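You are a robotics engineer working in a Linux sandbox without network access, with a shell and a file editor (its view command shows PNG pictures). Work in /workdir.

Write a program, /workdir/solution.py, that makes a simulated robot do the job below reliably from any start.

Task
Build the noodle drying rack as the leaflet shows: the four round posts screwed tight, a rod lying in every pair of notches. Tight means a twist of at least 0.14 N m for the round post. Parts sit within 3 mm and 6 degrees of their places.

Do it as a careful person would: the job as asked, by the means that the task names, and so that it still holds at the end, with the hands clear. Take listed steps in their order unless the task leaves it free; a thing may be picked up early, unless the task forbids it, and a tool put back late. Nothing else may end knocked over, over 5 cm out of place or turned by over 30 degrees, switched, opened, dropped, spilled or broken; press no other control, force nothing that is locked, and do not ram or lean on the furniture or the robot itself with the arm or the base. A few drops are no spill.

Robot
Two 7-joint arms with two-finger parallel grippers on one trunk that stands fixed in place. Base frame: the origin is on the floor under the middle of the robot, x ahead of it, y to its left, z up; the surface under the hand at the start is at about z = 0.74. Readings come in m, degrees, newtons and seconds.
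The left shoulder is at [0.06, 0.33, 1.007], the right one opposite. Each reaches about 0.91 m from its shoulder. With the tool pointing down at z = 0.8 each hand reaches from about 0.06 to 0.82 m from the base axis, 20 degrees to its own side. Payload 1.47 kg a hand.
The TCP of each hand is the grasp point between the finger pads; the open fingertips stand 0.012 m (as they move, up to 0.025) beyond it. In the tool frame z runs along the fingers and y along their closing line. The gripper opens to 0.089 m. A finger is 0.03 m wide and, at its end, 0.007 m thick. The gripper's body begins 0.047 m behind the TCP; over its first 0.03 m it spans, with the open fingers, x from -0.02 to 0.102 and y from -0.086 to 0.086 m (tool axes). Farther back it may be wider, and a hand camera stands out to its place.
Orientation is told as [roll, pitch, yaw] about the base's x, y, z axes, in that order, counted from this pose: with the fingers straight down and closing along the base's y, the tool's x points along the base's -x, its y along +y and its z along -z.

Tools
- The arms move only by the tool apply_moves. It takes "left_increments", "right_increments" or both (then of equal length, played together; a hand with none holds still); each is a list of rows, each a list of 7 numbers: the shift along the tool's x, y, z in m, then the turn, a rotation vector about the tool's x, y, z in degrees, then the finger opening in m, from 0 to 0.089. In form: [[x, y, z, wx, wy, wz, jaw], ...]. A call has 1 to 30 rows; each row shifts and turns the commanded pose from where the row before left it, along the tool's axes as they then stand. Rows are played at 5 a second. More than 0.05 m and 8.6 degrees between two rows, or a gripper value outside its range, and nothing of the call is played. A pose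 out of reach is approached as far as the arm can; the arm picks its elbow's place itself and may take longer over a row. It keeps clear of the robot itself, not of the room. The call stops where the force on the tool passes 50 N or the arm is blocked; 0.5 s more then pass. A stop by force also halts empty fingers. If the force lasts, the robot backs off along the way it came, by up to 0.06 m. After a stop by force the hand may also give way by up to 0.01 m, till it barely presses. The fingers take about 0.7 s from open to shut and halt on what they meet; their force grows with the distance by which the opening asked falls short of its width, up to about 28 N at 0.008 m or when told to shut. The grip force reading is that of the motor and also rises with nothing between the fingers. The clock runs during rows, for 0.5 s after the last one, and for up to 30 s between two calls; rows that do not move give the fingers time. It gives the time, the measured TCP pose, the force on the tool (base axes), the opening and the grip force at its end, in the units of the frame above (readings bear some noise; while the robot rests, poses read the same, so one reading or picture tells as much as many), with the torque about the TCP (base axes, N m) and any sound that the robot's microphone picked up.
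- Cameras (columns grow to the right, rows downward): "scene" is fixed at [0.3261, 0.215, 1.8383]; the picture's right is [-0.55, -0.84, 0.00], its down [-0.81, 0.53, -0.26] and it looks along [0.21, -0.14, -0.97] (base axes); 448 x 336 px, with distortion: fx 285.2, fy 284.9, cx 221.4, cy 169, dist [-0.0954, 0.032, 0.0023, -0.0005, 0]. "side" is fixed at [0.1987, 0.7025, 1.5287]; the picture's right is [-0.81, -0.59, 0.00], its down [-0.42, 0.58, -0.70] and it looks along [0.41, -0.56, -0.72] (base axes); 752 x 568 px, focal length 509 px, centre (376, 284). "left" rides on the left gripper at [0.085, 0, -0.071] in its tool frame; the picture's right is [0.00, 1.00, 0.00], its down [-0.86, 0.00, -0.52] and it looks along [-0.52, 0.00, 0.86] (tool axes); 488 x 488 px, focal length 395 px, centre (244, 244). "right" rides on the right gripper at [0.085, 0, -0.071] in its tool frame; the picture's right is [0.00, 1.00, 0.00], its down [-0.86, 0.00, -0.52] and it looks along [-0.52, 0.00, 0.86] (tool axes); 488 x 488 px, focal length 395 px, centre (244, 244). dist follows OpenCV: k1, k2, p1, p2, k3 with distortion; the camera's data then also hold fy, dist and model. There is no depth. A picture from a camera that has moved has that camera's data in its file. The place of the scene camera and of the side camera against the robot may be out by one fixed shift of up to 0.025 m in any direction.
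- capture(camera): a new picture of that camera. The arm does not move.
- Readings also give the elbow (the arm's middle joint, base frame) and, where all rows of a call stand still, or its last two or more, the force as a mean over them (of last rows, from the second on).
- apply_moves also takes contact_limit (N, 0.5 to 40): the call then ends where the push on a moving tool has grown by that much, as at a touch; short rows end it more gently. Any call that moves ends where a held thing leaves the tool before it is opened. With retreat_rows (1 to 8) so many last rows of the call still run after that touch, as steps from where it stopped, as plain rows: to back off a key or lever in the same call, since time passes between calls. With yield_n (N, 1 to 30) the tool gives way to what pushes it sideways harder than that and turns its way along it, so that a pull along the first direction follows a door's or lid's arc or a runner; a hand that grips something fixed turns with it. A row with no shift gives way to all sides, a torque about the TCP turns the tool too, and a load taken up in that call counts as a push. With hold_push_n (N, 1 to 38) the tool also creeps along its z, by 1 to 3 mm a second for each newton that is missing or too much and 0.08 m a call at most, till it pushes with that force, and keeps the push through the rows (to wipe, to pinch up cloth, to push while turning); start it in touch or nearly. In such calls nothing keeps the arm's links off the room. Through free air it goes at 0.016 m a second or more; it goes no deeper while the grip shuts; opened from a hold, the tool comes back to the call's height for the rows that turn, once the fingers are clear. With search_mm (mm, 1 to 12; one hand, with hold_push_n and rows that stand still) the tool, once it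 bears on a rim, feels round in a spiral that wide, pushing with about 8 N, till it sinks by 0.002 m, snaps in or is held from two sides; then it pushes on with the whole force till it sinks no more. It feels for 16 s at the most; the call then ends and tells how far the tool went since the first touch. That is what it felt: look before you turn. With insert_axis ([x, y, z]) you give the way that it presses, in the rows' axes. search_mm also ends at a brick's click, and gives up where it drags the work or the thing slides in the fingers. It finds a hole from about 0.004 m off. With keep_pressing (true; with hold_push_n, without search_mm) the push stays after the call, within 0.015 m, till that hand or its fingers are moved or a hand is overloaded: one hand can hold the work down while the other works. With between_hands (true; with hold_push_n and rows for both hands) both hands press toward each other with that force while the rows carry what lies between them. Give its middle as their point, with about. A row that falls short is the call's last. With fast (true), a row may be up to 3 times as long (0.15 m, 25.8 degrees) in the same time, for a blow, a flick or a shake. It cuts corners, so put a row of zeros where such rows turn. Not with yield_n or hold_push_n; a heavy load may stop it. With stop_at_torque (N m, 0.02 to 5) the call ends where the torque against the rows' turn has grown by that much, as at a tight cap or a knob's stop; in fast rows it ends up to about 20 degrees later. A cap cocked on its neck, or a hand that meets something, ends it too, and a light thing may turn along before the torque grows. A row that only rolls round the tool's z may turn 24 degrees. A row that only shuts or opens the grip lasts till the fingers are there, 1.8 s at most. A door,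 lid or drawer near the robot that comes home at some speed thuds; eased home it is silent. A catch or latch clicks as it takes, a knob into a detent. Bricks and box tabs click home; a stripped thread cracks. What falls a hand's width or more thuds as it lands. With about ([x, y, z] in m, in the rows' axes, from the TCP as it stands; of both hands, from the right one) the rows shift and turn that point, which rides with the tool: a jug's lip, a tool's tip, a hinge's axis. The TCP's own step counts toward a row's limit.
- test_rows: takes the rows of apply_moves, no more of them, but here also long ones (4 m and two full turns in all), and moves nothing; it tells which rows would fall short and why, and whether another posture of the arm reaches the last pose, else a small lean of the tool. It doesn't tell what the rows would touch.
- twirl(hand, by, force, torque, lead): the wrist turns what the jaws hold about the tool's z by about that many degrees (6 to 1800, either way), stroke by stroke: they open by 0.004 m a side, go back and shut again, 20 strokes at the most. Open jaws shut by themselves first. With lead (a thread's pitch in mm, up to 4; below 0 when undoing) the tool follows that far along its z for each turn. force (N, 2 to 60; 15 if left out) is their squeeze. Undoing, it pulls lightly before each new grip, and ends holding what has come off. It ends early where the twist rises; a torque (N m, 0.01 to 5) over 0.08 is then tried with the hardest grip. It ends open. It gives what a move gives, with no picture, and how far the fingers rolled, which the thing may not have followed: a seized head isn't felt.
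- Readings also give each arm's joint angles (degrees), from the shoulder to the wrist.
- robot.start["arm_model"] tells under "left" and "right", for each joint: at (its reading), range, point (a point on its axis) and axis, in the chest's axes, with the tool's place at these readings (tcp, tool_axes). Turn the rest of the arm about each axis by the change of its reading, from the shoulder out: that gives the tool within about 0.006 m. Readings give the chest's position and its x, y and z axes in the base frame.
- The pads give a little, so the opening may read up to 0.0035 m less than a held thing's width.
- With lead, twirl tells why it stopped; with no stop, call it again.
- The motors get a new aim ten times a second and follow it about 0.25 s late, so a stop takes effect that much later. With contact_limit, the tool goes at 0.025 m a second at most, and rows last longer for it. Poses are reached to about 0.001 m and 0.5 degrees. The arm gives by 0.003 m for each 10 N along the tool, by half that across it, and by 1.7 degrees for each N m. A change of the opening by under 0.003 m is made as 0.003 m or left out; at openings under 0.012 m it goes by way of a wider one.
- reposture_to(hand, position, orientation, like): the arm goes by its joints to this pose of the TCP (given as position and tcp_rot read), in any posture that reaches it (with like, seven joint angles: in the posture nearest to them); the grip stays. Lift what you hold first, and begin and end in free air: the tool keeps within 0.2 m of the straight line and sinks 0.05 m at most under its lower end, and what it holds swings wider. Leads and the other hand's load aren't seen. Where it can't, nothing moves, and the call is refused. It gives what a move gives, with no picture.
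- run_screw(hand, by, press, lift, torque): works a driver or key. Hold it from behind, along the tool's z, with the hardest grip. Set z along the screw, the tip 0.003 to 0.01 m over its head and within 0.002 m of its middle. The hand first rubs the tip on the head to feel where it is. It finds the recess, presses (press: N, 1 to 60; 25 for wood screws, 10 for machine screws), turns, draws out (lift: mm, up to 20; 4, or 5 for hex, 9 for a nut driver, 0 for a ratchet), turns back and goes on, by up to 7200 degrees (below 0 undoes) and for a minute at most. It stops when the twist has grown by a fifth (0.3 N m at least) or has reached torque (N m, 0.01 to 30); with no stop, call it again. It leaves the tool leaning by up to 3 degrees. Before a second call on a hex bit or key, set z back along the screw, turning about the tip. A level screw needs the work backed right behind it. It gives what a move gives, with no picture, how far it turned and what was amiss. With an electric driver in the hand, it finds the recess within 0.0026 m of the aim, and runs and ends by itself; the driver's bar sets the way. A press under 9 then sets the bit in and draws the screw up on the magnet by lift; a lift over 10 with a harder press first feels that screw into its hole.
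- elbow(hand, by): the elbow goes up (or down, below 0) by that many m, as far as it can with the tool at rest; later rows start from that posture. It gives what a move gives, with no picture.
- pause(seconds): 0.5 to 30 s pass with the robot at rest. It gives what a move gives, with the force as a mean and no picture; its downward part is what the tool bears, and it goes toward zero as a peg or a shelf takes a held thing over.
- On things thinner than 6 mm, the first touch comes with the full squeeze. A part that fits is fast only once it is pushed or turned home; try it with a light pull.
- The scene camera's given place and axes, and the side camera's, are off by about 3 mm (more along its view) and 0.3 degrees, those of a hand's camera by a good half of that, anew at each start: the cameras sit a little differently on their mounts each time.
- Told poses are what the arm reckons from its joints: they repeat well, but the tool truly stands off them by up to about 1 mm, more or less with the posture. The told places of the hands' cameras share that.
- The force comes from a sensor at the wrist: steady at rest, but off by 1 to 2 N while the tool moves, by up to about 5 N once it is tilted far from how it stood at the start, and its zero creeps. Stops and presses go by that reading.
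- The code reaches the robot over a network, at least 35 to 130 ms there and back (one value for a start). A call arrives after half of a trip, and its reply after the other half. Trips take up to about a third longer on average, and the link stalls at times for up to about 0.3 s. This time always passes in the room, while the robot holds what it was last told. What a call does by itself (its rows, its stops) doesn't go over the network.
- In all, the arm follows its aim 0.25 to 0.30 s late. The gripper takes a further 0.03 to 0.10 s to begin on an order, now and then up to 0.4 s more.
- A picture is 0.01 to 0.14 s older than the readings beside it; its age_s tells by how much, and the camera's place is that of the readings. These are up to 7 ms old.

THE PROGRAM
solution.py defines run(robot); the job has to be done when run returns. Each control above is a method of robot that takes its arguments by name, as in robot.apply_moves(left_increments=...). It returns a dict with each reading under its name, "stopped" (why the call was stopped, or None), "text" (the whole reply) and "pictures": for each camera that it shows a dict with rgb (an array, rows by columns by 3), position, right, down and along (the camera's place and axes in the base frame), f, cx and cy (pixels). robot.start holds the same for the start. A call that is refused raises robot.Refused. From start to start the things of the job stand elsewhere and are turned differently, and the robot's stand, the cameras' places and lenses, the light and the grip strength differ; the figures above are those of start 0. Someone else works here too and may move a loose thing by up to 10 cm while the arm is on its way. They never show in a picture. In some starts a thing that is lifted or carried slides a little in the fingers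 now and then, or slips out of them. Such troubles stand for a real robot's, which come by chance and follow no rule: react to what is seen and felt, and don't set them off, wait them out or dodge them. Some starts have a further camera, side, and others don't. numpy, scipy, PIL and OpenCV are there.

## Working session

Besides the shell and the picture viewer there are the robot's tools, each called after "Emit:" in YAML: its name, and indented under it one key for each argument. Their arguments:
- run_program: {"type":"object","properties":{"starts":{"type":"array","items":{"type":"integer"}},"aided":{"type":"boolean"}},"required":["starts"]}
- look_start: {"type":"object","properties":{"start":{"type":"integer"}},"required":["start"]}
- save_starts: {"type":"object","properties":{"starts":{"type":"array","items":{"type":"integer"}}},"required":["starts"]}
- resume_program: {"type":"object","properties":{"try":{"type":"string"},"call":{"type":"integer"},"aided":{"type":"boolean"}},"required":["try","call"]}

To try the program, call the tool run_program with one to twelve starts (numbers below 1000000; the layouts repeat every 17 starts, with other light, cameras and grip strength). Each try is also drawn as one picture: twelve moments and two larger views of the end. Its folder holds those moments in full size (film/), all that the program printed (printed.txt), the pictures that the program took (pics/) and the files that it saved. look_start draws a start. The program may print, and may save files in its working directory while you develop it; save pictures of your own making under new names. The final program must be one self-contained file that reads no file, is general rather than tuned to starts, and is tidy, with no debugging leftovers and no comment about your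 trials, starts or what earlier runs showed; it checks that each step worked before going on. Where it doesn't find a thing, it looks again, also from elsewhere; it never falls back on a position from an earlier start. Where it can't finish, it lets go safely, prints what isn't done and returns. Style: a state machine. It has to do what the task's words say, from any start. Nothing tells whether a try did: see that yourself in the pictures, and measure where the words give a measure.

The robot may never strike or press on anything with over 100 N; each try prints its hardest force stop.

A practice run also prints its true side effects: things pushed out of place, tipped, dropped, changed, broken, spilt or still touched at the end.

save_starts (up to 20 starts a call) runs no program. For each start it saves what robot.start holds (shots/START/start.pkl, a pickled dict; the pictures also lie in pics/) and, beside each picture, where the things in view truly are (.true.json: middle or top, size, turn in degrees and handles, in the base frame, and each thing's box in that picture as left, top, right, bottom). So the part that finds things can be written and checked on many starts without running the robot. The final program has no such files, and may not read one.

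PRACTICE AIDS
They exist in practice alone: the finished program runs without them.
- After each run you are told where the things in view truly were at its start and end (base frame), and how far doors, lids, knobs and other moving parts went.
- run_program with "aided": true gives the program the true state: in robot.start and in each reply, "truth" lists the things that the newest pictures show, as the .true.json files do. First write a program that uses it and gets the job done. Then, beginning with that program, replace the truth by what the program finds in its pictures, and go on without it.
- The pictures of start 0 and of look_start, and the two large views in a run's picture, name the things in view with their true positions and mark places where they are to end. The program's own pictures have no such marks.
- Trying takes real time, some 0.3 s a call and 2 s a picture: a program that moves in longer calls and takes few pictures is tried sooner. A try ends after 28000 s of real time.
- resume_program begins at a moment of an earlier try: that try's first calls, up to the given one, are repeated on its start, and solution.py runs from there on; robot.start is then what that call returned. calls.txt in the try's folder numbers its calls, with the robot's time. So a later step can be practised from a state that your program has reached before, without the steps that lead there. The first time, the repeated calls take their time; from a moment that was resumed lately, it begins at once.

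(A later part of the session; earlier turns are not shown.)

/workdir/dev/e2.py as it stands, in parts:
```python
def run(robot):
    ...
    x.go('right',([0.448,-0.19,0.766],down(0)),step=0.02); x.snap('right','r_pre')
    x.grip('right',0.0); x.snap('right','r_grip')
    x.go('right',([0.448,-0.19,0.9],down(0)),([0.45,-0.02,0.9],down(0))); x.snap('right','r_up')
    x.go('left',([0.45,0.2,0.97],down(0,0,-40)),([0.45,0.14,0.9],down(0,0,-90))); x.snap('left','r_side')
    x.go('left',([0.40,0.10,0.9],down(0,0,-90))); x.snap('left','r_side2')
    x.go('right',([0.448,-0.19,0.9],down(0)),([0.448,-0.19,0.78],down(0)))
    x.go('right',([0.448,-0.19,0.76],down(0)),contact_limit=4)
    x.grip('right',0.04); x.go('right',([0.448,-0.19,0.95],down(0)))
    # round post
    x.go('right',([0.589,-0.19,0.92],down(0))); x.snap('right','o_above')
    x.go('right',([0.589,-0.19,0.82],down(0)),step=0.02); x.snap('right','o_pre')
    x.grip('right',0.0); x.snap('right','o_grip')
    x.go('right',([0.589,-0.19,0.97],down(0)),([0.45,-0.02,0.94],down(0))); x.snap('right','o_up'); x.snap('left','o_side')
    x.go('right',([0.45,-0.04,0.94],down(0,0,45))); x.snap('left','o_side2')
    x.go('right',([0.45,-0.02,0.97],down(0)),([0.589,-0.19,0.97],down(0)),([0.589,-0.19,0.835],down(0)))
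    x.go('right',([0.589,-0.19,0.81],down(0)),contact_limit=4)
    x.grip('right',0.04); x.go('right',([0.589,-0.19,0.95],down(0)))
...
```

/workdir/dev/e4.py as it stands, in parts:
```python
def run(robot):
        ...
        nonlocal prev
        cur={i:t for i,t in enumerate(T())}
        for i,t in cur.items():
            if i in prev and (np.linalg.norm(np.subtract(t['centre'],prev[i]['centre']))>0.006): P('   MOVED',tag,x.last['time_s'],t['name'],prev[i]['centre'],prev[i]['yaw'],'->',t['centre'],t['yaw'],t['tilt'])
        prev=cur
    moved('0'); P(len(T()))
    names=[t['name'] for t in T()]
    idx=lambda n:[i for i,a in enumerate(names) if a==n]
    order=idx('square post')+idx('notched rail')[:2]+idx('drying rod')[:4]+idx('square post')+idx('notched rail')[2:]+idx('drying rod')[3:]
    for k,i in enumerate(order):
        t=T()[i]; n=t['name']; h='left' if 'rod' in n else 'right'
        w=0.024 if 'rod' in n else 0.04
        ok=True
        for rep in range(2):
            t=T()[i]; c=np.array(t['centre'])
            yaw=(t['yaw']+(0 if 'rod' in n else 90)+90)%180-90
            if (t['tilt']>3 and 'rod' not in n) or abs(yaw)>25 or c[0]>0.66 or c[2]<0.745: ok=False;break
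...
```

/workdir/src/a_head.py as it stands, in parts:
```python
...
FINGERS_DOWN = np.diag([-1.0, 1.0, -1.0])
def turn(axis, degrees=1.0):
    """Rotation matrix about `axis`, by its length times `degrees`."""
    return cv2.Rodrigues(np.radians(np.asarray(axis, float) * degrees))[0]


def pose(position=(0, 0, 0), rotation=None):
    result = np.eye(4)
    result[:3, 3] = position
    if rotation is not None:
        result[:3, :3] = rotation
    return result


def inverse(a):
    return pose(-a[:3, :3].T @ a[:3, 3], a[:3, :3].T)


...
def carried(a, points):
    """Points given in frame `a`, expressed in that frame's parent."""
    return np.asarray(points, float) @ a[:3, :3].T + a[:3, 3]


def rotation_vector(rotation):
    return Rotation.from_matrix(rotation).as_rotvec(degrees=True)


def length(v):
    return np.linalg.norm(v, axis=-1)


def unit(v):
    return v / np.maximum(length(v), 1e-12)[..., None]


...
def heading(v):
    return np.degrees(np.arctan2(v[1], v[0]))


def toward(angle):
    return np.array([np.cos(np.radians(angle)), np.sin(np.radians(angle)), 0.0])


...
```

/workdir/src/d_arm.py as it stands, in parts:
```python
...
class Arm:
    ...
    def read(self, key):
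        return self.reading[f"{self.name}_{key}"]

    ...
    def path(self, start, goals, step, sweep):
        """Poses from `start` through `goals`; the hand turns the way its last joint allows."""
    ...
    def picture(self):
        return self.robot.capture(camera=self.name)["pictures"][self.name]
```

View /workdir/v/b.png

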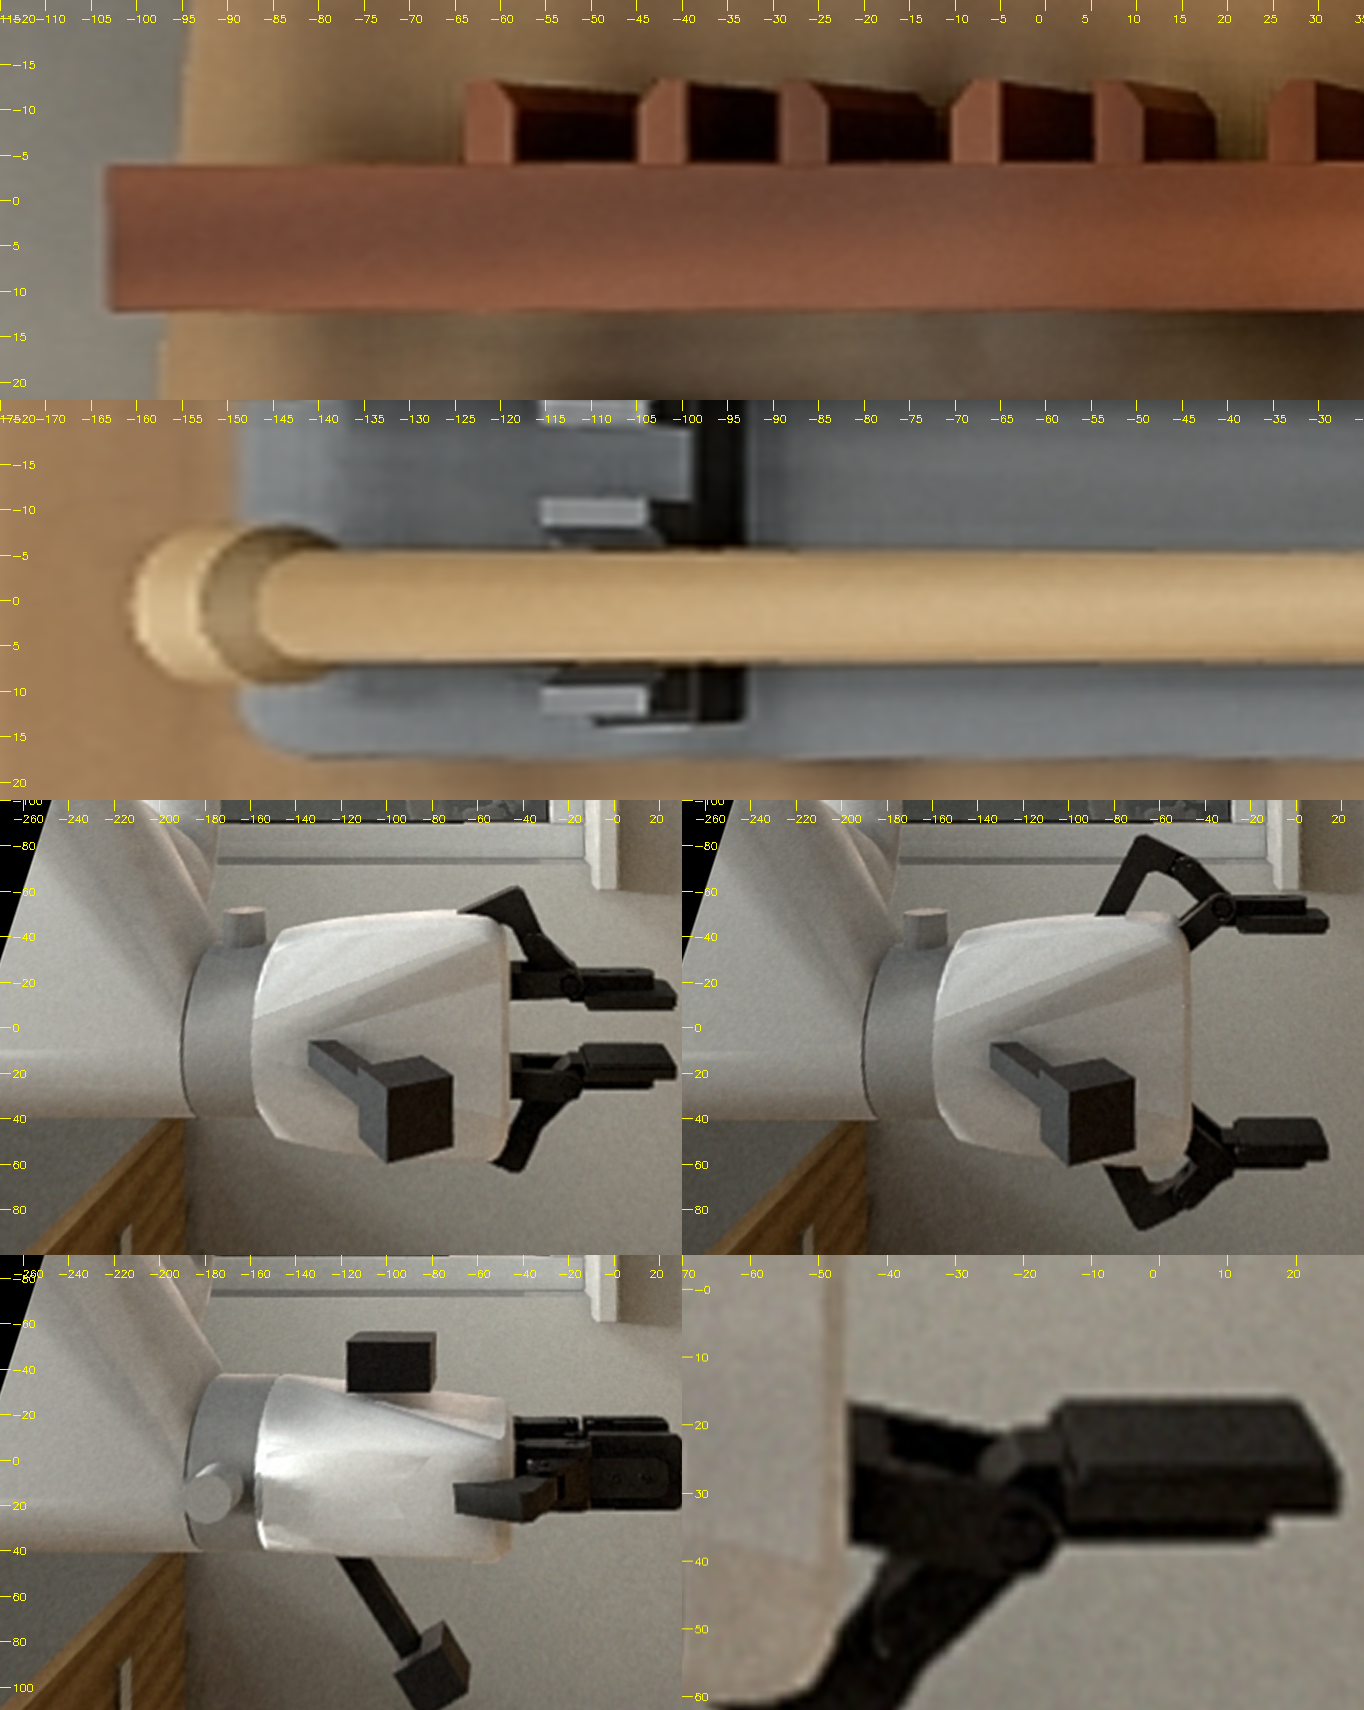

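```bash
cd /workdir; cat > src/b_parts.py <<'EOF'

# ---------------------------------------------------------------- the parts

TABLE, TRAY, BASE_TOP = 0.740, 0.748, 0.766
BASE_HALF = np.array([0.150, 0.110])
HOLES = [(x, y) for x in (-0.125, 0.125) for y in (-0.085, 0.085)]
NOTCHES = (-0.051, -0.017, 0.017, 0.051)
POST, RAIL_BODY, ROD_RADIUS = 0.095, 0.016, 0.006
TENON, STUD, PIN = 0.014, 0.028, 0.023


class Shape:
    """A body made of convex solids, with points along its edges and a chain of balls for clearance."""

    def __init__(self, name):
        self.name = name
        self.solids, self.cylinders = [], []
        self.edges, self.balls = np.zeros((0, 4, 3)), np.zeros((0, 4))

    def edge(self, a, b, face, other_face, spacing=0.004):
        count = max(1, round(length(b - a) / spacing))
        samples = [[a + (b - a) * (k + 0.5) / count, unit(b - a), face, other_face] for k in range(count)]
        self.edges = np.concatenate([self.edges, samples])

    def prism(self, profile, half_width, middle=0.0, glued=False):
        """A convex (x, z) polygon drawn out along y; if glued, its first side lies on another solid."""
        corners = np.array([[x, middle, z] for x, z in profile])
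        normals = unit(np.cross(np.roll(corners, -1, 0) - corners, Y))
        normals *= np.sign(np.sum(normals * (corners - corners.mean(0)), 1))[:, None]
        for k, (a, b) in enumerate(zip(corners, np.roll(corners, -1, 0))):
            self.edge(a - half_width * Y, a + half_width * Y, normals[k], normals[k - 1])
            for side in (-1, 1) if k or not glued else ():
                self.edge(a + side * half_width * Y, b + side * half_width * Y, normals[k], side * Y)
        offsets = np.append(np.sum(normals * corners, 1), [half_width + middle, half_width - middle])
        self.solids.append((np.vstack([normals, Y, -Y]), offsets))
        return self

    def box(self, x, y, z):
        profile = [(x[0], z[0]), (x[1], z[0]), (x[1], z[1]), (x[0], z[1])]
        return self.prism(profile, abs(y[1] - y[0]) / 2, (y[0] + y[1]) / 2)

    def ring(self, centre, axis, radius, sides=16, hole=False):
        across = turn(axis, 180.0 / sides) @ np.roll(axis, 1)
        for k in range(sides):
            out = turn(axis, 360.0 * (k + 0.5) / sides) @ across
            along = np.cross(axis, out) * radius * np.tan(np.pi / sides)
            middle = np.asarray(centre) + radius * out
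            self.edge(middle - along, middle + along, axis, axis if hole else out, 0.002 if hole else 0.004)
        return self

    def cylinder(self, radius, low, high):
        normals = np.array([toward(a) for a in range(0, 360, 30)] + [Z, -Z])
        self.solids.append((normals, np.array([0.965 * radius] * 12 + [high, -low])))
        self.cylinders.append((radius, np.arange(low + 0.002, high, 0.004)))
        sides = 16 if radius > 0.005 else 6
        return self.ring(low * Z, -Z, radius, sides).ring(high * Z, Z, radius, sides)

    def chain(self, radius, low, high, x=0.0, y=0.0):
        heights = np.linspace(low, high, 1 + int(np.ceil((high - low) / 0.008)))
        self.balls = np.vstack([self.balls, [[x, y, z, radius] for z in heights]])
        return self

    def outline(self, eye):
        """Points and directions of the edges that face an eye at `eye`."""
        sight = unit(eye - self.edges[:, 0])
        facing = np.einsum("nk,nfk->nf", sight, self.edges[:, 2:]).max(1) > 0.03
        points, directions = [self.edges[facing, 0]], [self.edges[facing, 1]]
        for radius, heights in self.cylinders:
            if length(eye[:2]) > radius:
                for side in (-1, 1):
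                    rim = radius * toward(heading(eye) + side * np.degrees(np.arccos(radius / length(eye[:2]))))
                    points.append(rim + heights[:, None] * Z)
                    directions.append(np.tile(Z, (len(heights), 1)))
        return np.concatenate(points), np.concatenate(directions)

    def hides(self, eye, points, margin):
        """Which points lie behind the body, grown by `margin`, as seen from `eye`."""
        hidden = np.zeros(len(points), bool)
        for normals, offsets in self.solids:
            rate = (points - eye) @ normals.T
            crossing = (offsets + margin - normals @ eye) / np.where(rate == 0, 1e-12, rate)
            enters = np.where(rate < 0, crossing, 0.0).max(1)
            leaves = np.where(rate >= 0, crossing, 1.0).min(1)
            hidden |= enters < np.minimum(leaves, 1.0)
        return hidden


def base_shape():
    """Origin in the middle of the top face, x along the long side."""
    shape = Shape("base").box((-BASE_HALF[0], BASE_HALF[0]), (-BASE_HALF[1], BASE_HALF[1]), (TABLE - BASE_TOP, 0.0))
    for x, y in HOLES:
        shape.ring((x, y, 0.0), Z, 0.00735, sides=4, hole=True)
    return shape


def square_post_shape():
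    """Origin in the middle of the shoulder, z toward the stud."""
    shape = Shape("square post").box((-0.011, 0.011), (-0.011, 0.011), (0.0, POST))
    shape.box((-0.007, 0.007), (-0.007, 0.007), (-TENON, 0.0)).cylinder(0.003, POST, POST + STUD)
    return shape.chain(0.007, -0.007, 0.0).chain(0.012, 0.011, POST - 0.011).chain(0.003, POST, POST + STUD - 0.003)


def round_post_shape():
    """Origin in the middle of the threaded end, z toward the pin."""
    shape = Shape("round post").cylinder(0.011, 0.0, POST).cylinder(0.003, POST, POST + PIN)
    shape.ring((0, 0, 0), -Z, 0.0035, sides=8, hole=True)
    return shape.chain(0.011, 0.010, POST - 0.010).chain(0.003, POST, POST + PIN - 0.003)


def rail_shape():
    """Origin in the middle of the underside, x toward the teeth, z along the rail."""
    shape = Shape("rail").box((0.0, RAIL_BODY), (-0.011, 0.011), (-0.102, 0.102))
    tooth = [(0.016, 0.007), (0.016, 0.012), (0.025, 0.012), (0.025, 0.009), (0.023, 0.007)]
    for notch, side in itertools.product(NOTCHES, (-1, 1)):
        shape.prism([(x, notch + side * z) for x, z in tooth], 0.011, glued=True)
    for z in (-0.085, 0.085):
        shape.ring((RAIL_BODY, 0, z), X, 0.0041, sides=10, hole=True).ring((0, 0, z), -X, 0.0041, sides=10, hole=True)
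    for y in (-0.003, 0.003):
        shape.chain(0.008, -0.094, 0.094, 0.008, y).chain(0.008, -0.056, 0.056, 0.017, y)
    return shape


def rod_shape():
    """Origin in the middle, z along the rod."""
    shape = Shape("rod").cylinder(ROD_RADIUS, -0.147, 0.147).chain(ROD_RADIUS, -0.144, 0.144)
    for low in (-0.155, 0.147):
        shape.cylinder(0.0085, low, low + 0.008).chain(0.0085, low + 0.004, low + 0.004)
    return shape


BASE, SQUARE_POST, ROUND_POST, RAIL, ROD = (
    base_shape(), square_post_shape(), round_post_shape(), rail_shape(), rod_shape())


class Part:
    """A thing of some shape and where it is believed to be."""

    def __init__(self, shape, where):
        self.shape, self.pose = shape, where

    @property
    def middle(self):
        return carried(self.pose, self.shape.edges[:, 0].mean(0))

    def balls(self):
        return np.column_stack([carried(self.pose, self.shape.balls[:, :3]), self.shape.balls[:, 3]])


def finger_tip(opening):
    """How far the fingertips stand beyond the tool point."""
    return np.interp(opening, (0.03, 0.05, 0.07, 0.089), (0.025, 0.023, 0.019, 0.012))


def hand_boxes(opening):
    """The hand as boxes (x, y and z ranges) in the tool frame: fingers first, then links, palm, camera, wrist."""
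    inner, tip = opening / 2, finger_tip(opening)
    knuckle = np.interp(opening, (0.0, 0.089), (0.054, 0.086))
    finger = [((-0.015, 0.015), (inner, inner + 0.007), (tip - 0.010, tip)),
              ((-0.015, 0.015), (inner, inner + 0.012), (tip - 0.040, tip - 0.010)),
              ((-0.015, 0.015), (inner + 0.002, inner + 0.020), (-0.047, tip - 0.040)),
              ((-0.010, 0.010), (inner + 0.012, (inner + 0.020 + knuckle) / 2), (-0.060, tip - 0.050)),
              ((-0.008, 0.008), (inner + 0.012, knuckle), (-0.080, tip - 0.060))]
    boxes = [(x, sorted(side * np.array(y)), z) for x, y, z in finger for side in (-1, 1)]
    return np.array(boxes + [((-0.028, 0.028), (-0.053, 0.053), (-0.080, -0.046)),
                             ((-0.056, 0.040), (-0.053, 0.053), (-0.180, -0.077)),
                             ((0.040, 0.104), (-0.018, 0.018), (-0.120, -0.056)),
                             ((-0.065, 0.065), (-0.065, 0.065), (-0.300, -0.180))])


def fingers(tool, opening):
    """The fingers as a part, for what they hide from the camera."""
    shape = Shape("fingers")
    for box in hand_boxes(opening)[:10]:
        shape.solids.append((np.vstack([np.eye(3), -np.eye(3)]), np.concatenate([box[:, 1], -box[:, 0]])))
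    return Part(shape, tool)

EOF
cat > src/c_vision.py <<'EOF'

# ---------------------------------------------------------------- measuring in pictures

FAINT_EDGE = 0.03       # change of brightness per pixel, as a share of the brightness
Fit = namedtuple("Fit", "motion score seen mount")


def edge_field(image):
    """Colour gradients as a doubled-angle vector field, so that an edge's sign does not matter."""
    gx, gy = (cv2.Sobel(image, cv2.CV_32F, *order, scale=0.125) for order in ((1, 0), (0, 1)))
    return np.dstack([(gx * gx - gy * gy).mean(2), (2 * gx * gy).mean(2)])


def saturated(squared_contrast, faint=FAINT_EDGE):
    squared_contrast = np.maximum(squared_contrast, 0.0)
    return squared_contrast / (squared_contrast + faint ** 2)


def sampled(image, pixels):
    pixels = pixels.astype(np.float32)
    return cv2.remap(image, pixels[..., 0], pixels[..., 1], cv2.INTER_LINEAR, borderMode=cv2.BORDER_REPLICATE)


class View:
    """A hand camera's picture, with its place and with what the hand itself hides."""

    def __init__(self, picture, mount, in_hand):
        axes = np.column_stack([picture["right"], picture["down"], picture["along"]])
        self.pose = pose(picture["position"], Rotation.from_matrix(axes).as_matrix()) @ mount
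        self.focal, self.centre = picture["f"], np.array([picture["cx"], picture["cy"]]) - 0.5
        self.colour = picture["rgb"].astype(np.float32)
        self.in_hand = in_hand
        doubled = cv2.resize(self.colour, None, fx=2, fy=2, interpolation=cv2.INTER_CUBIC)
        self.field = 4 * edge_field(cv2.GaussianBlur(doubled, (0, 0), 1.3))
        self.light = cv2.GaussianBlur(self.colour.mean(2), (0, 0), 3) + 20

    def project(self, points):
        local = carried(inverse(self.pose), points)
        return self.centre + self.focal * local[..., :2] / np.maximum(local[..., 2:], 1e-3)

    def covers(self, pixels, border=4):
        return np.all((pixels > border) & (pixels < np.array(self.light.shape[::-1]) - 1 - border), -1)

    def unhidden(self, points, parts, margin):
        free = np.ones(len(points), bool)
        for part in parts:
            frame = inverse(part.pose)
            free[free] = ~part.shape.hides(carried(frame, self.pose[:3, 3]), carried(frame, points[free]), margin)
        return free

    def outline(self, parts, others):
        """Visible edge points of `parts` in the room, and the edges' normals in the picture."""
        points, directions = [], []
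        for part in parts:
            local, along = part.shape.outline(carried(inverse(part.pose), self.pose[:3, 3]))
            points.append(carried(part.pose, local))
            directions.append(along @ part.pose[:3, :3].T)
        points, directions = np.concatenate(points), np.concatenate(directions)
        run = self.project(points + 1e-3 * directions) - self.project(points)
        keep = self.covers(self.project(points)) & (length(run) > 0.15)
        keep[keep] = self.unhidden(points[keep], parts, -0.0003)
        keep[keep] = self.unhidden(points[keep], self.in_hand, 0.002)
        keep[keep] = self.unhidden(points[keep], others, 0.0002)
        return points[keep], unit(run[keep]) @ np.array([[0.0, 1.0], [-1.0, 0.0]])

    def contrast(self, pixels, normals, offsets):
        """Squared contrast of edges along `normals`, at `offsets` pixels from `pixels`."""
        field = sampled(self.field, 2 * (pixels[:, None] + offsets[:, None] * normals[:, None]) + 0.5)
        nx, ny = normals.T[..., None]
        return (field[..., 0] * (nx * nx - ny * ny) + field[..., 1] * 2 * nx * ny) / sampled(self.light, pixels[:, None]) ** 2


def small_motion(values, frame):
    """A shift (m) and a turn (degrees) along the axes of `frame` and about its origin."""
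    return frame @ pose(values[:3], turn(values[3:6])) @ inverse(frame)


def edge_peaks(contrast, offsets):
    """Strength and exact offset of the local maxima along each row of `contrast`."""
    level = np.sqrt(np.maximum(contrast, 0.0))
    before, after = np.roll(level, 1, 1), np.roll(level, -1, 1)
    is_peak = (level > before) & (level >= after)
    is_peak[:, [0, -1]] = False
    shift = 0.5 * (after - before) / np.maximum(2 * level - before - after, 1e-9)
    return saturated(contrast) * is_peak, offsets + np.clip(shift, -0.5, 0.5) * (offsets[1] - offsets[0])


def best_guess(strength, offsets, slopes):
    """Of many trial motions, in units of the spread, the one that lays the outline on most edges."""
    random = np.random.default_rng(0)
    best = np.zeros(slopes.shape[1])
    rows = np.arange(len(slopes))[::1 + len(slopes) // 300]
    for scale, blur in ((1.0, 1.6), (0.35, 1.0)):
        width = blur / (offsets[1] - offsets[0])
        reach = np.arange(-int(3 * width), int(3 * width) + 1)
        near = np.max([np.roll(strength[rows], k, 1) * np.exp(-0.5 * (k / width) ** 2) for k in reach], 0)
        trials = best + scale * np.vstack([0 * best, random.normal(size=(3000, len(best)))])
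        columns = np.rint((trials @ slopes[rows].T - offsets[0]) / (offsets[1] - offsets[0])).astype(int)
        merit = near[np.arange(len(rows)), np.clip(columns, 0, len(offsets) - 1)].mean(1)
        best = trials[np.argmax(merit - 0.004 * np.sum(trials ** 2, 1))]
    return best


def fit(parts, views, others, frame, spread, within=np.inf, mount_spread=None):
    """The rigid motion of `parts` that best lays their outlines on the edges in `views`.

    `spread` gives the expected shifts and turns along the axes of `frame`; only edges `within` that distance
    of its origin count.  With `mount_spread` the camera's place on the hand is fitted as well.
    """
    spread = np.concatenate([spread, np.zeros(6) if mount_spread is None else mount_spread])
    free = np.flatnonzero(spread)
    state = np.zeros(len(free))

    def motions(values):
        full = np.zeros(12)
        full[free] = values * spread[free]
        return small_motion(full[:6], frame), small_motion(full[6:], np.eye(4))

    def pixels_at(values, view, points):
        motion, mount = motions(values)
        return view.project(carried(view.pose @ inverse(view.pose @ mount) @ motion, points))

    score, seen = 0.0, 0
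    for searching in (True, False, False):
        motion = motions(state)[0]
        moved = [Part(part.shape, motion @ part.pose) for part in parts]
        samples = []
        for view in views:
            points, normals = view.outline(moved, others)
            points = carried(inverse(motion), points)
            close = length(points - frame[:3, 3]) < within
            if close.sum() >= 8:
                points, normals = points[close], normals[close]
                pixels = pixels_at(state, view, points)
                slopes = [np.sum((pixels_at(state + 0.01 * step, view, points) - pixels) * normals, 1) / 0.01
                          for step in np.eye(len(free))]
                samples.append((view, pixels, normals, np.column_stack(slopes)))
        if not samples:
            return Fit(np.eye(4), 0.0, 0, np.eye(4))
        slopes = np.concatenate([sample[3] for sample in samples])
        span = np.clip(np.ceil(2.5 * length(slopes).max()), 6, 60) if searching else 6
        offsets = np.arange(-span, span + 0.1, 0.5)
        strength, place = edge_peaks(np.concatenate([view.contrast(pixels, normals, offsets)
                                                     for view, pixels, normals, _ in samples]), offsets)
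        change = best_guess(strength, offsets, slopes) if searching else np.zeros(len(free))
        rows = np.arange(len(slopes))
        for tolerance in (2.0, 1.5, 1.2, 1.0, 0.8, 0.8):
            support = strength * np.exp(-0.5 * ((place - (slopes @ change)[:, None]) / tolerance) ** 2)
            choice = support.argmax(1)
            weight = support[rows, choice]
            weighted = slopes.T * weight / 1.5 ** 2
            change = np.linalg.solve(weighted @ slopes + np.eye(len(free)), weighted @ place[rows, choice] - state)
        state, score, seen = state + change, weight.mean(), len(rows)
    motion, mount = motions(state)
    return Fit(motion, score, seen, mount)

EOF
cat > dev/vlib.py <<'EOF'
import pickle,sys,os,time,glob
exec(open('/workdir/src/a_head.py').read()); exec(open('/workdir/src/b_parts.py').read()); exec(open('/workdir/src/c_vision.py').read())
np.set_printoptions(precision=4,suppress=True,linewidth=170)
def load(f): return pickle.load(open(f,'rb'))
def mkview(p,mount=np.eye(4)): return View(p,mount,[fingers(p['tool'],p['width'])])
def lying(yaw,roll=0): # part z along heading yaw, part x up
    return turn(Z,yaw)@np.array([[0,0,1],[0,-1,0],[1,0,0.]])@turn(Z,roll)
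def true_parts(T):
    P=[]
    for t in T:
        c=np.array(t['centre'])
        if 'base' in t['name']: P.append(Part(BASE,pose([c[0],c[1],BASE_TOP],turn(Z,t['yaw']))))
        elif 'square' in t['name']:
            P.append(Part(SQUARE_POST,pose([c[0],c[1],TRAY+TENON],turn(Z,t['yaw'])))); P.append(Part(ROUND_POST,pose([c[0]-0.055,c[1],TRAY])))
        elif 'rail' in t['name']:
            R=lying(t['yaw']+90,0 if c[2]>0.755 else 90); P.append(Part(RAIL,pose(c-0.0125*R[:,0],R)))
        elif 'rod' in t['name']: P.append(Part(ROD,pose(c,lying(t['yaw']))))
    return P
def draw(view,parts,others=(),scale=2,im=None,col=(0,255,0)):
    if im is None: im=cv2.resize(view.colour[:,:,::-1],None,fx=scale,fy=scale,interpolation=cv2.INTER_CUBIC).clip(0,255).astype(np.uint8)
    for p in parts:
        pts,n=view.outline([p],[q for q in list(parts)+list(others) if q is not p])
        for u in (view.project(pts)+0.5)*scale-0.5: im[int(round(u[1])),int(round(u[0]))]=col
    return im
def save(f,ims,cols):
    ims=list(ims)
    while len(ims)%cols: ims.append(ims[0]*0)
    if os.path.exists(f): os.remove(f)
    cv2.imwrite(f,np.vstack([np.hstack(ims[i:i+cols]) for i in range(0,len(ims),cols)]))
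EOF
cat > dev/t1.py <<'EOF'
exec(open('/workdir/dev/vlib.py').read())
M={}
for s in (1,2,4,5,7,9,10,14,15,16):
    D=load(f'runs/015_start{s}/data.pkl'); P=true_parts(D['truth']); base=[p for p in P if p.shape is BASE][0]
    out=f'{s:2d} '
    for arm in ('left','right'):
        t=time.time()
        V=[mkview(p) for p in D['views'] if p['arm']==arm and p['tag']=='spin']
        f=fit([base],V,[p for p in P if p is not base],base.pose,[0.003,0.003,0,0,0,1],mount_spread=[.002]*3+[.2]*3)
        q=f.motion@base.pose; M[s,arm]=f.mount
        out+=f"| {f.score:.2f} {f.seen} d {(q[:2,3]-base.pose[:2,3])*1000} yaw {heading(q[:,0]):.2f} m {np.round(f.mount[:3,3]*1000,1)} {np.round(rotation_vector(f.mount[:3,:3]),2)} "
    print(out,round(time.time()-t,2))
pickle.dump(M,open('dev/mounts.pkl','wb'))
EOF
python dev/t1.py
```

```text
 1 | 0.87 611 d [0.5419 1.4919] yaw 164.39 m [ 0.1  1.2 -0.9] [ 0.13 -0.08 -0.01] | 0.86 699 d [ 1.2693 -0.2944] yaw 164.11 m [ 0.1 -0.1  3.4] [0.14 0.02 0.01]  0.22
 2 | 0.76 616 d [0.5735 0.6923] yaw -165.03 m [ 1.7  2.5 -2.9] [-0.   -0.02 -0.04] | 0.82 675 d [ 0.3956 -0.2573] yaw -164.97 m [0.5 1.6 5.2] [-0.12 -0.09 -0.07]  0.21
 4 | 0.82 715 d [0.2139 0.5079] yaw 10.73 m [ 0.6 -0.1 -0.4] [ 0.13 -0.02 -0.03] | 0.72 735 d [0.0887 0.4382] yaw 10.95 m [ 1.1 -1.3  5.7] [ 0.06 -0.06 -0.08]  0.21
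 5 | 0.79 703 d [ 0.233  -1.3531] yaw -94.80 m [-0.8  0.8  3.6] [ 0.04 -0.13 -0.06] | 0.77 700 d [-0.0157 -0.3465] yaw -94.60 m [ 0.1  1.2 -3.3] [0.03 0.05 0.05]  0.21
 7 | 0.86 714 d [-0.1222 -0.41  ] yaw -91.26 m [-0.1 -1.   3.5] [-0.09 -0.24 -0.14] | 0.81 586 d [-0.1849  0.0432] yaw -91.29 m [-0.   1.8  0.5] [ 0.23  0.02 -0.  ]  0.2
 9 | 0.81 729 d [-2.0065 -0.0827] yaw -0.70 m [1.7 0.7 0.1] [ 0.17 -0.   -0.03] | 0.79 701 d [-1.5443  1.3011] yaw -0.62 m [-1.   2.2 -1.7] [ 0.16 -0.04  0.01]  0.21
10 | 0.70 623 d [ 0.6096 -1.5141] yaw -91.86 m [ 0.2 -0.2 -1.6] [0.2  0.06 0.04] | 0.81 591 d [-0.0082 -0.8182] yaw -91.73 m [ 0.9  3.  -4.4] [-0.07  0.   -0.  ]  0.2
14 | 0.78 612 d [-1.3744  0.4427] yaw -81.47 m [-0.8  0.3  0.3] [0.04 0.04 0.02] | 0.80 580 d [-1.1349 -0.6636] yaw -81.23 m [ 1.5  0.1 -2.1] [0.03 0.06 0.02]  0.2
15 | 0.75 637 d [-0.6708 -0.325 ] yaw -89.92 m [ 0.2  1.  -0.1] [ 0.15 -0.03 -0.02] | 0.74 671 d [ 0.0436 -0.2008] yaw -90.23 m [-0.   0.1 -2.4] [ 0.16 -0.04 -0.02]  0.2
16 | 0.80 603 d [-1.1197 -1.1027] yaw -163.23 m [0.3 0.  1.6] [0.3  0.1  0.01] | 0.81 688 d [-1.294  -0.5466] yaw -163.15 m [ 0.5  0.8 -0.3] [0.02 0.22 0.11]  0.21
```

```bash
cd /workdir; sed -i 's/mount_spread=\[.002\]\*3+\[.2\]\*3/mount_spread=[.0015,.0015,.004]+[.2]*3/' dev/t1.py; python dev/t1.py >/dev/null; cat > dev/t2.py <<'EOF'
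exec(open('/workdir/dev/vlib.py').read())
M=load('dev/mounts.pkl'); ims=[]
def pads(w):
    s=Shape('p'); tip=finger_tip(w)
    for k in(-1,1): s.box((-0.015,0.015),sorted((k*w/2,k*(w/2+0.0065))),(tip-0.036,tip))
    return s
for s in (1,2,4,5,7,9,10,14,15,16):
    D=load(f'runs/015_start{s}/data.pkl'); out=f'{s:2d} '
    for m in (np.eye(4),M[s,'right']):
        for i in (20,21):
            p=D['views'][i]; v=View(p,m,[]); P=Part(pads(p['width']),p['tool'])
            f=fit([P],[v],[],P.pose,[.002,.002,.002,0,0,0]); d=(inverse(P.pose)@f.motion@P.pose)[:3,3]*1000
            out+=f"| {f.score:.2f} {np.round(d,1)} "
    print(out)
    if s in(1,2):
        P0=true_parts(D['truth'])
        for i,sh in ((19,RAIL),(20,None)):
            v=mkview(D['views'][i],M[s,'right']); Q=[]
            for q in P0:
                if q.shape in (BASE,ROD): continue
                f=fit([q],[v],[o for o in P0 if o is not q],q.pose if 0 else pose(q.pose[:3,3]),[.002,.002,0,0,0,1.0])
                if f.seen>40: print('   ',q.shape.name,round(f.score,2),f.seen,np.round(((f.motion@q.pose)[:3,3]-q.pose[:3,3])*1000,1))
                Q.append(Part(q.shape,f.motion@q.pose))
            if s==2 or i==20: ims.append(draw(v,Q,scale=1.5))
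save('v/a.png',ims[1:],2)
EOF
python dev/t2.py
```

```text
 1 | 0.57 [ 1.  -0.6 -2.7] | 0.51 [ 1.5 -0.7 -4.6] | 0.56 [-0.6 -0.6  0.5] | 0.51 [ 0.1 -0.7 -1.6] 
    rail 0.19 278 [ 0.6 -0.4  0. ]
    rail 0.79 351 [0.4 0.1 0. ]
    square post 0.74 98 [-0.2  0.5  0. ]
    round post 0.74 74 [2.6 0.8 0. ]
    square post 0.62 128 [-0.2  0.   0. ]
    round post 0.8 90 [2.5 0.6 0. ]
    square post 0.73 80 [ 0.  -0.5  0. ]
    rail 0.84 184 [0.7 0.7 0. ]
    rail 0.81 213 [0.4 0.6 0. ]
 2 | 0.49 [ 1.6  1.7 -2.2] | 0.52 [ 4.2 -0.1 -5.1] | 0.61 [ 0.2  0.3 -1.8] | 0.50 [ 0.5  0.4 -2.8] 
    rail 0.87 61 [-0.7  1.5  0. ]
    rail 0.79 377 [-0.3  0.9  0. ]
    rail 0.78 342 [-0.1  0.2  0. ]
    square post 0.8 98 [-0.7 -0.1  0. ]
    round post 0.8 76 [ 2.1 -0.2  0. ]
    square post 0.72 128 [ 0.  -0.4  0. ]
    round post 0.81 90 [ 2.3 -0.3  0. ]
    square post 0.81 80 [ 0.2 -1.1  0. ]
    rail 0.86 206 [-0.6 -0.7  0. ]
    rail 0.85 276 [-0.2 -0.9  0. ]
    rail 0.84 186 [ 0.1 -1.1  0. ]
 4 | 0.34 [ 1.8 -0.7  0.2] | 0.29 [ 3.5 -1.   2. ] | 0.58 [ 0.1  0.2 -1.4] | 0.49 [ 1.2  0.1 -2.2] 
 5 | 0.51 [-1.2 -0.   1.4] | 0.57 [-1.   0.1  0.5] | 0.54 [-0.4  0.1 -2.2] | 0.56 [-0.7  0.3 -3.3] 
 7 | 0.60 [ 0.9 -0.5 -2.8] | 0.57 [ 1.2 -0.2 -3.3] | 0.48 [ 0.9 -0.4 -2.8] | 0.57 [-0.3 -0.2 -3.3] 
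 9 | 0.54 [-0.3 -0.7  0.7] | 0.52 [ 1.   0.9 -1.6] | 0.53 [-1.  -1.8 -1.6] | 0.51 [ 0.2 -0.2 -3.6] 
10 | 0.47 [ 0.1 -0.4  2.8] | 0.52 [ 0.7 -0.5  1.7] | 0.48 [-0.2  0.4 -2.5] | 0.53 [ 0.4  0.3 -3.6] 
14 | 0.55 [-1.1 -1.6 -1.8] | 0.53 [-0.5 -1.6 -3.2] | 0.55 [-0.1 -0.  -3.7] | 0.56 [ 0.4 -0.1 -5.1] 
15 | 0.47 [-1.7 -1.7 -0.3] | 0.50 [-0.9 -0.1 -1.6] | 0.47 [-0.4 -1.8 -2.2] | 0.52 [-0.  -0.2 -3.5] 
16 | 0.55 [ 0.1 -2.3 -3.5] | 0.53 [ 0.5 -0.9 -4.4] | 0.47 [-3.3  0.3 -1. ] | 0.52 [ 0.1 -0.1 -5. ] 
```

View /workdir/v/a.png

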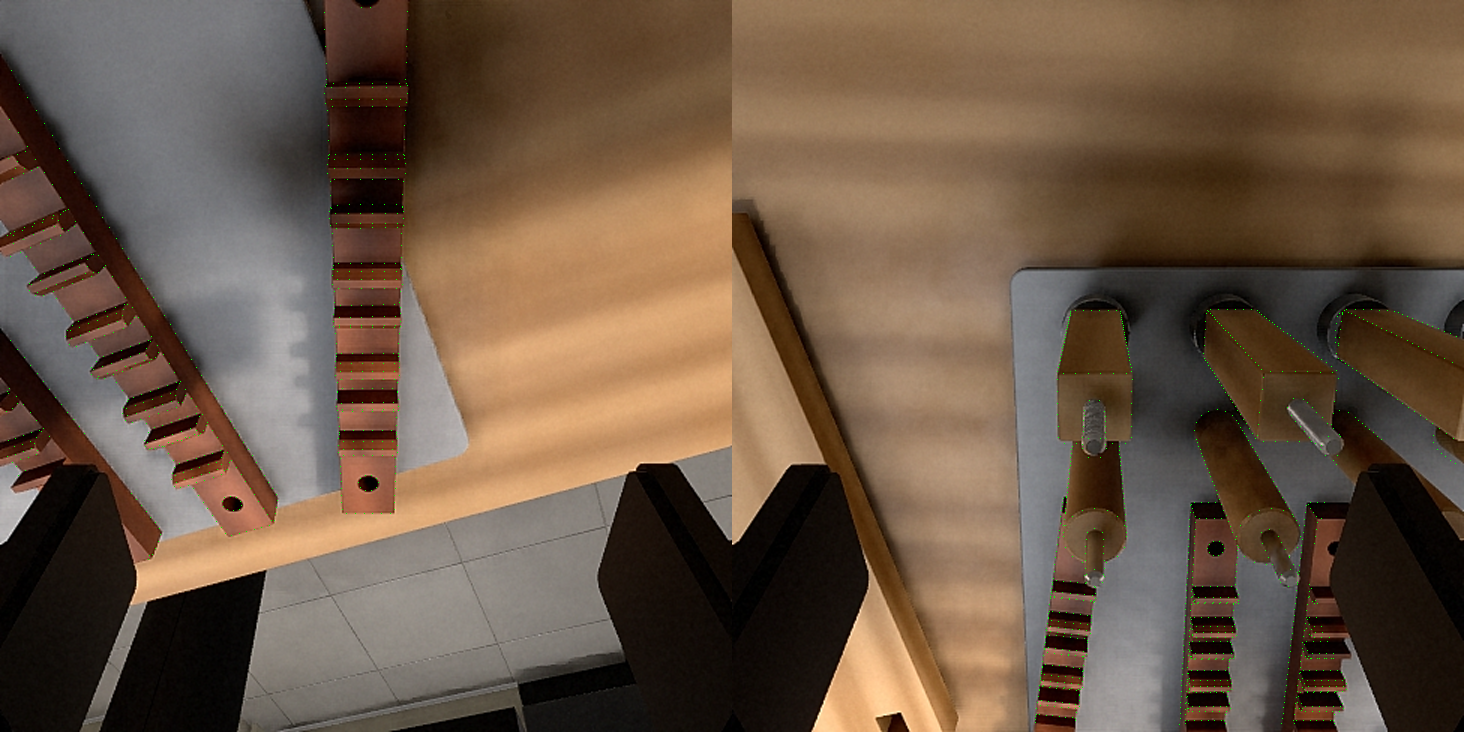

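```bash
cd /workdir; cat > dev/t3.py <<'EOF'
exec(open('/workdir/dev/vlib.py').read())
M=load('dev/mounts.pkl'); R={}
for s in (1,2,4,5,7,9,10,14,15,16):
    D=load(f'runs/015_start{s}/data.pkl'); P0=true_parts(D['truth'])
    V=[mkview(p,M[s,'right']) for p in D['views'] if p['arm']=='right' and p['tag'] in('survey','post','jaw','rail')]
    for sh in (SQUARE_POST,ROUND_POST):
        for q in sorted([p for p in P0 if p.shape is sh],key=lambda p:-p.pose[1,3])[:2]:
            oth=[o for o in P0 if o is not q]
            f=fit([q],V,oth,pose(q.pose[:3,3]),[.002,.002,0.002,0.5,0.5,1.0]); Q=f.motion@q.pose
            R.setdefault(sh.name,[]).append(np.r_[(Q[:3,3]-q.pose[:3,3])*1000,Q[:2,2]*57])
            subs={'top':Shape('a').cylinder(0.011,0.07,POST) if sh is ROUND_POST else Shape('a').box((-.011,.011),(-.011,.011),(0.0,POST)),
                  'pin':Shape('a').cylinder(0.003,POST+0.008,POST+(PIN if sh is ROUND_POST else STUD))}
            for k,a in subs.items():
                if k=='top': a.edges=a.edges[a.edges[:,0,2]>0.08]
                else: a.edges=a.edges[a.edges[:,0,2]>0.11]
                f=fit([Part(a,Q)],V,oth,pose(Q[:3,3]),[.001,.001,0.002,0,0,0]); R.setdefault(sh.name+k,[]).append(np.r_[((f.motion@Q)[:3,3]-q.pose[:3,3])*1000,f.score])
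            if sh is ROUND_POST:
                a=Shape('a').cylinder(0.011,0,0.02); a.edges=a.edges[a.edges[:,0,2]<0.01]
                f=fit([Part(a,Q)],V,oth,pose(Q[:3,3]),[.001,.001,0.002,0,0,0]); R.setdefault('bottom',[]).append(np.r_[((f.motion@Q)[:3,3]-q.pose[:3,3])*1000,f.score])
for k,v in R.items(): print(k,np.median(v,0).round(2),np.std(v,0).round(2))
c=load('runs/010_start17/free0.pkl'); c['tool']=pose(c['read']['right_position'],Rotation.from_euler('xyz',c['read']['right_tcp_rot'],degrees=True).as_matrix()@FINGERS_DOWN); c['width']=0.04
D=load('runs/015_start2/data.pkl'); P0=true_parts(D['truth']); v=mkview(D['views'][20],M[2,'right'])
Q=[Part(q.shape,fit([q],[v],[o for o in P0 if o is not q],pose(q.pose[:3,3]),[.002,.002,0,0,0,1.0]).motion@q.pose) for q in P0 if 'post' in q.shape.name]
im=draw(v,Q,scale=6)[1100:2450,1250:2600]
save('v/a.png',[cv2.resize(im,None,fx=0.8,fy=0.8,interpolation=cv2.INTER_NEAREST)],1)
EOF
sed -i 's/im\[int(round(u\[1\])),int(round(u\[0\]))\]=col/cv2.circle(im,(int(round(u[0])),int(round(u[1]))),int(scale>2.5)*2,col,-1)/' dev/vlib.py; python dev/t3.py
```

```text
square post [-0.3   0.22  0.85 -0.02  0.19] [0.77 0.75 0.67 0.2  0.12]
square posttop [-0.4   0.23  0.78  0.62] [0.69 0.74 0.56 0.05]
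square postpin [-0.3   0.36 -0.03  0.65] [0.86 0.77 1.1  0.06]
round post [ 1.71  0.36  0.32 -0.    0.18] [0.93 0.71 0.6  0.19 0.11]
round posttop [ 1.7   0.35 -0.5   0.72] [0.96 0.64 0.54 0.08]
round postpin [1.59 0.35 0.37 0.63] [0.92 0.75 0.81 0.05]
bottom [1.87 0.32 1.56 0.8 ] [0.96 0.74 0.54 0.08]
```

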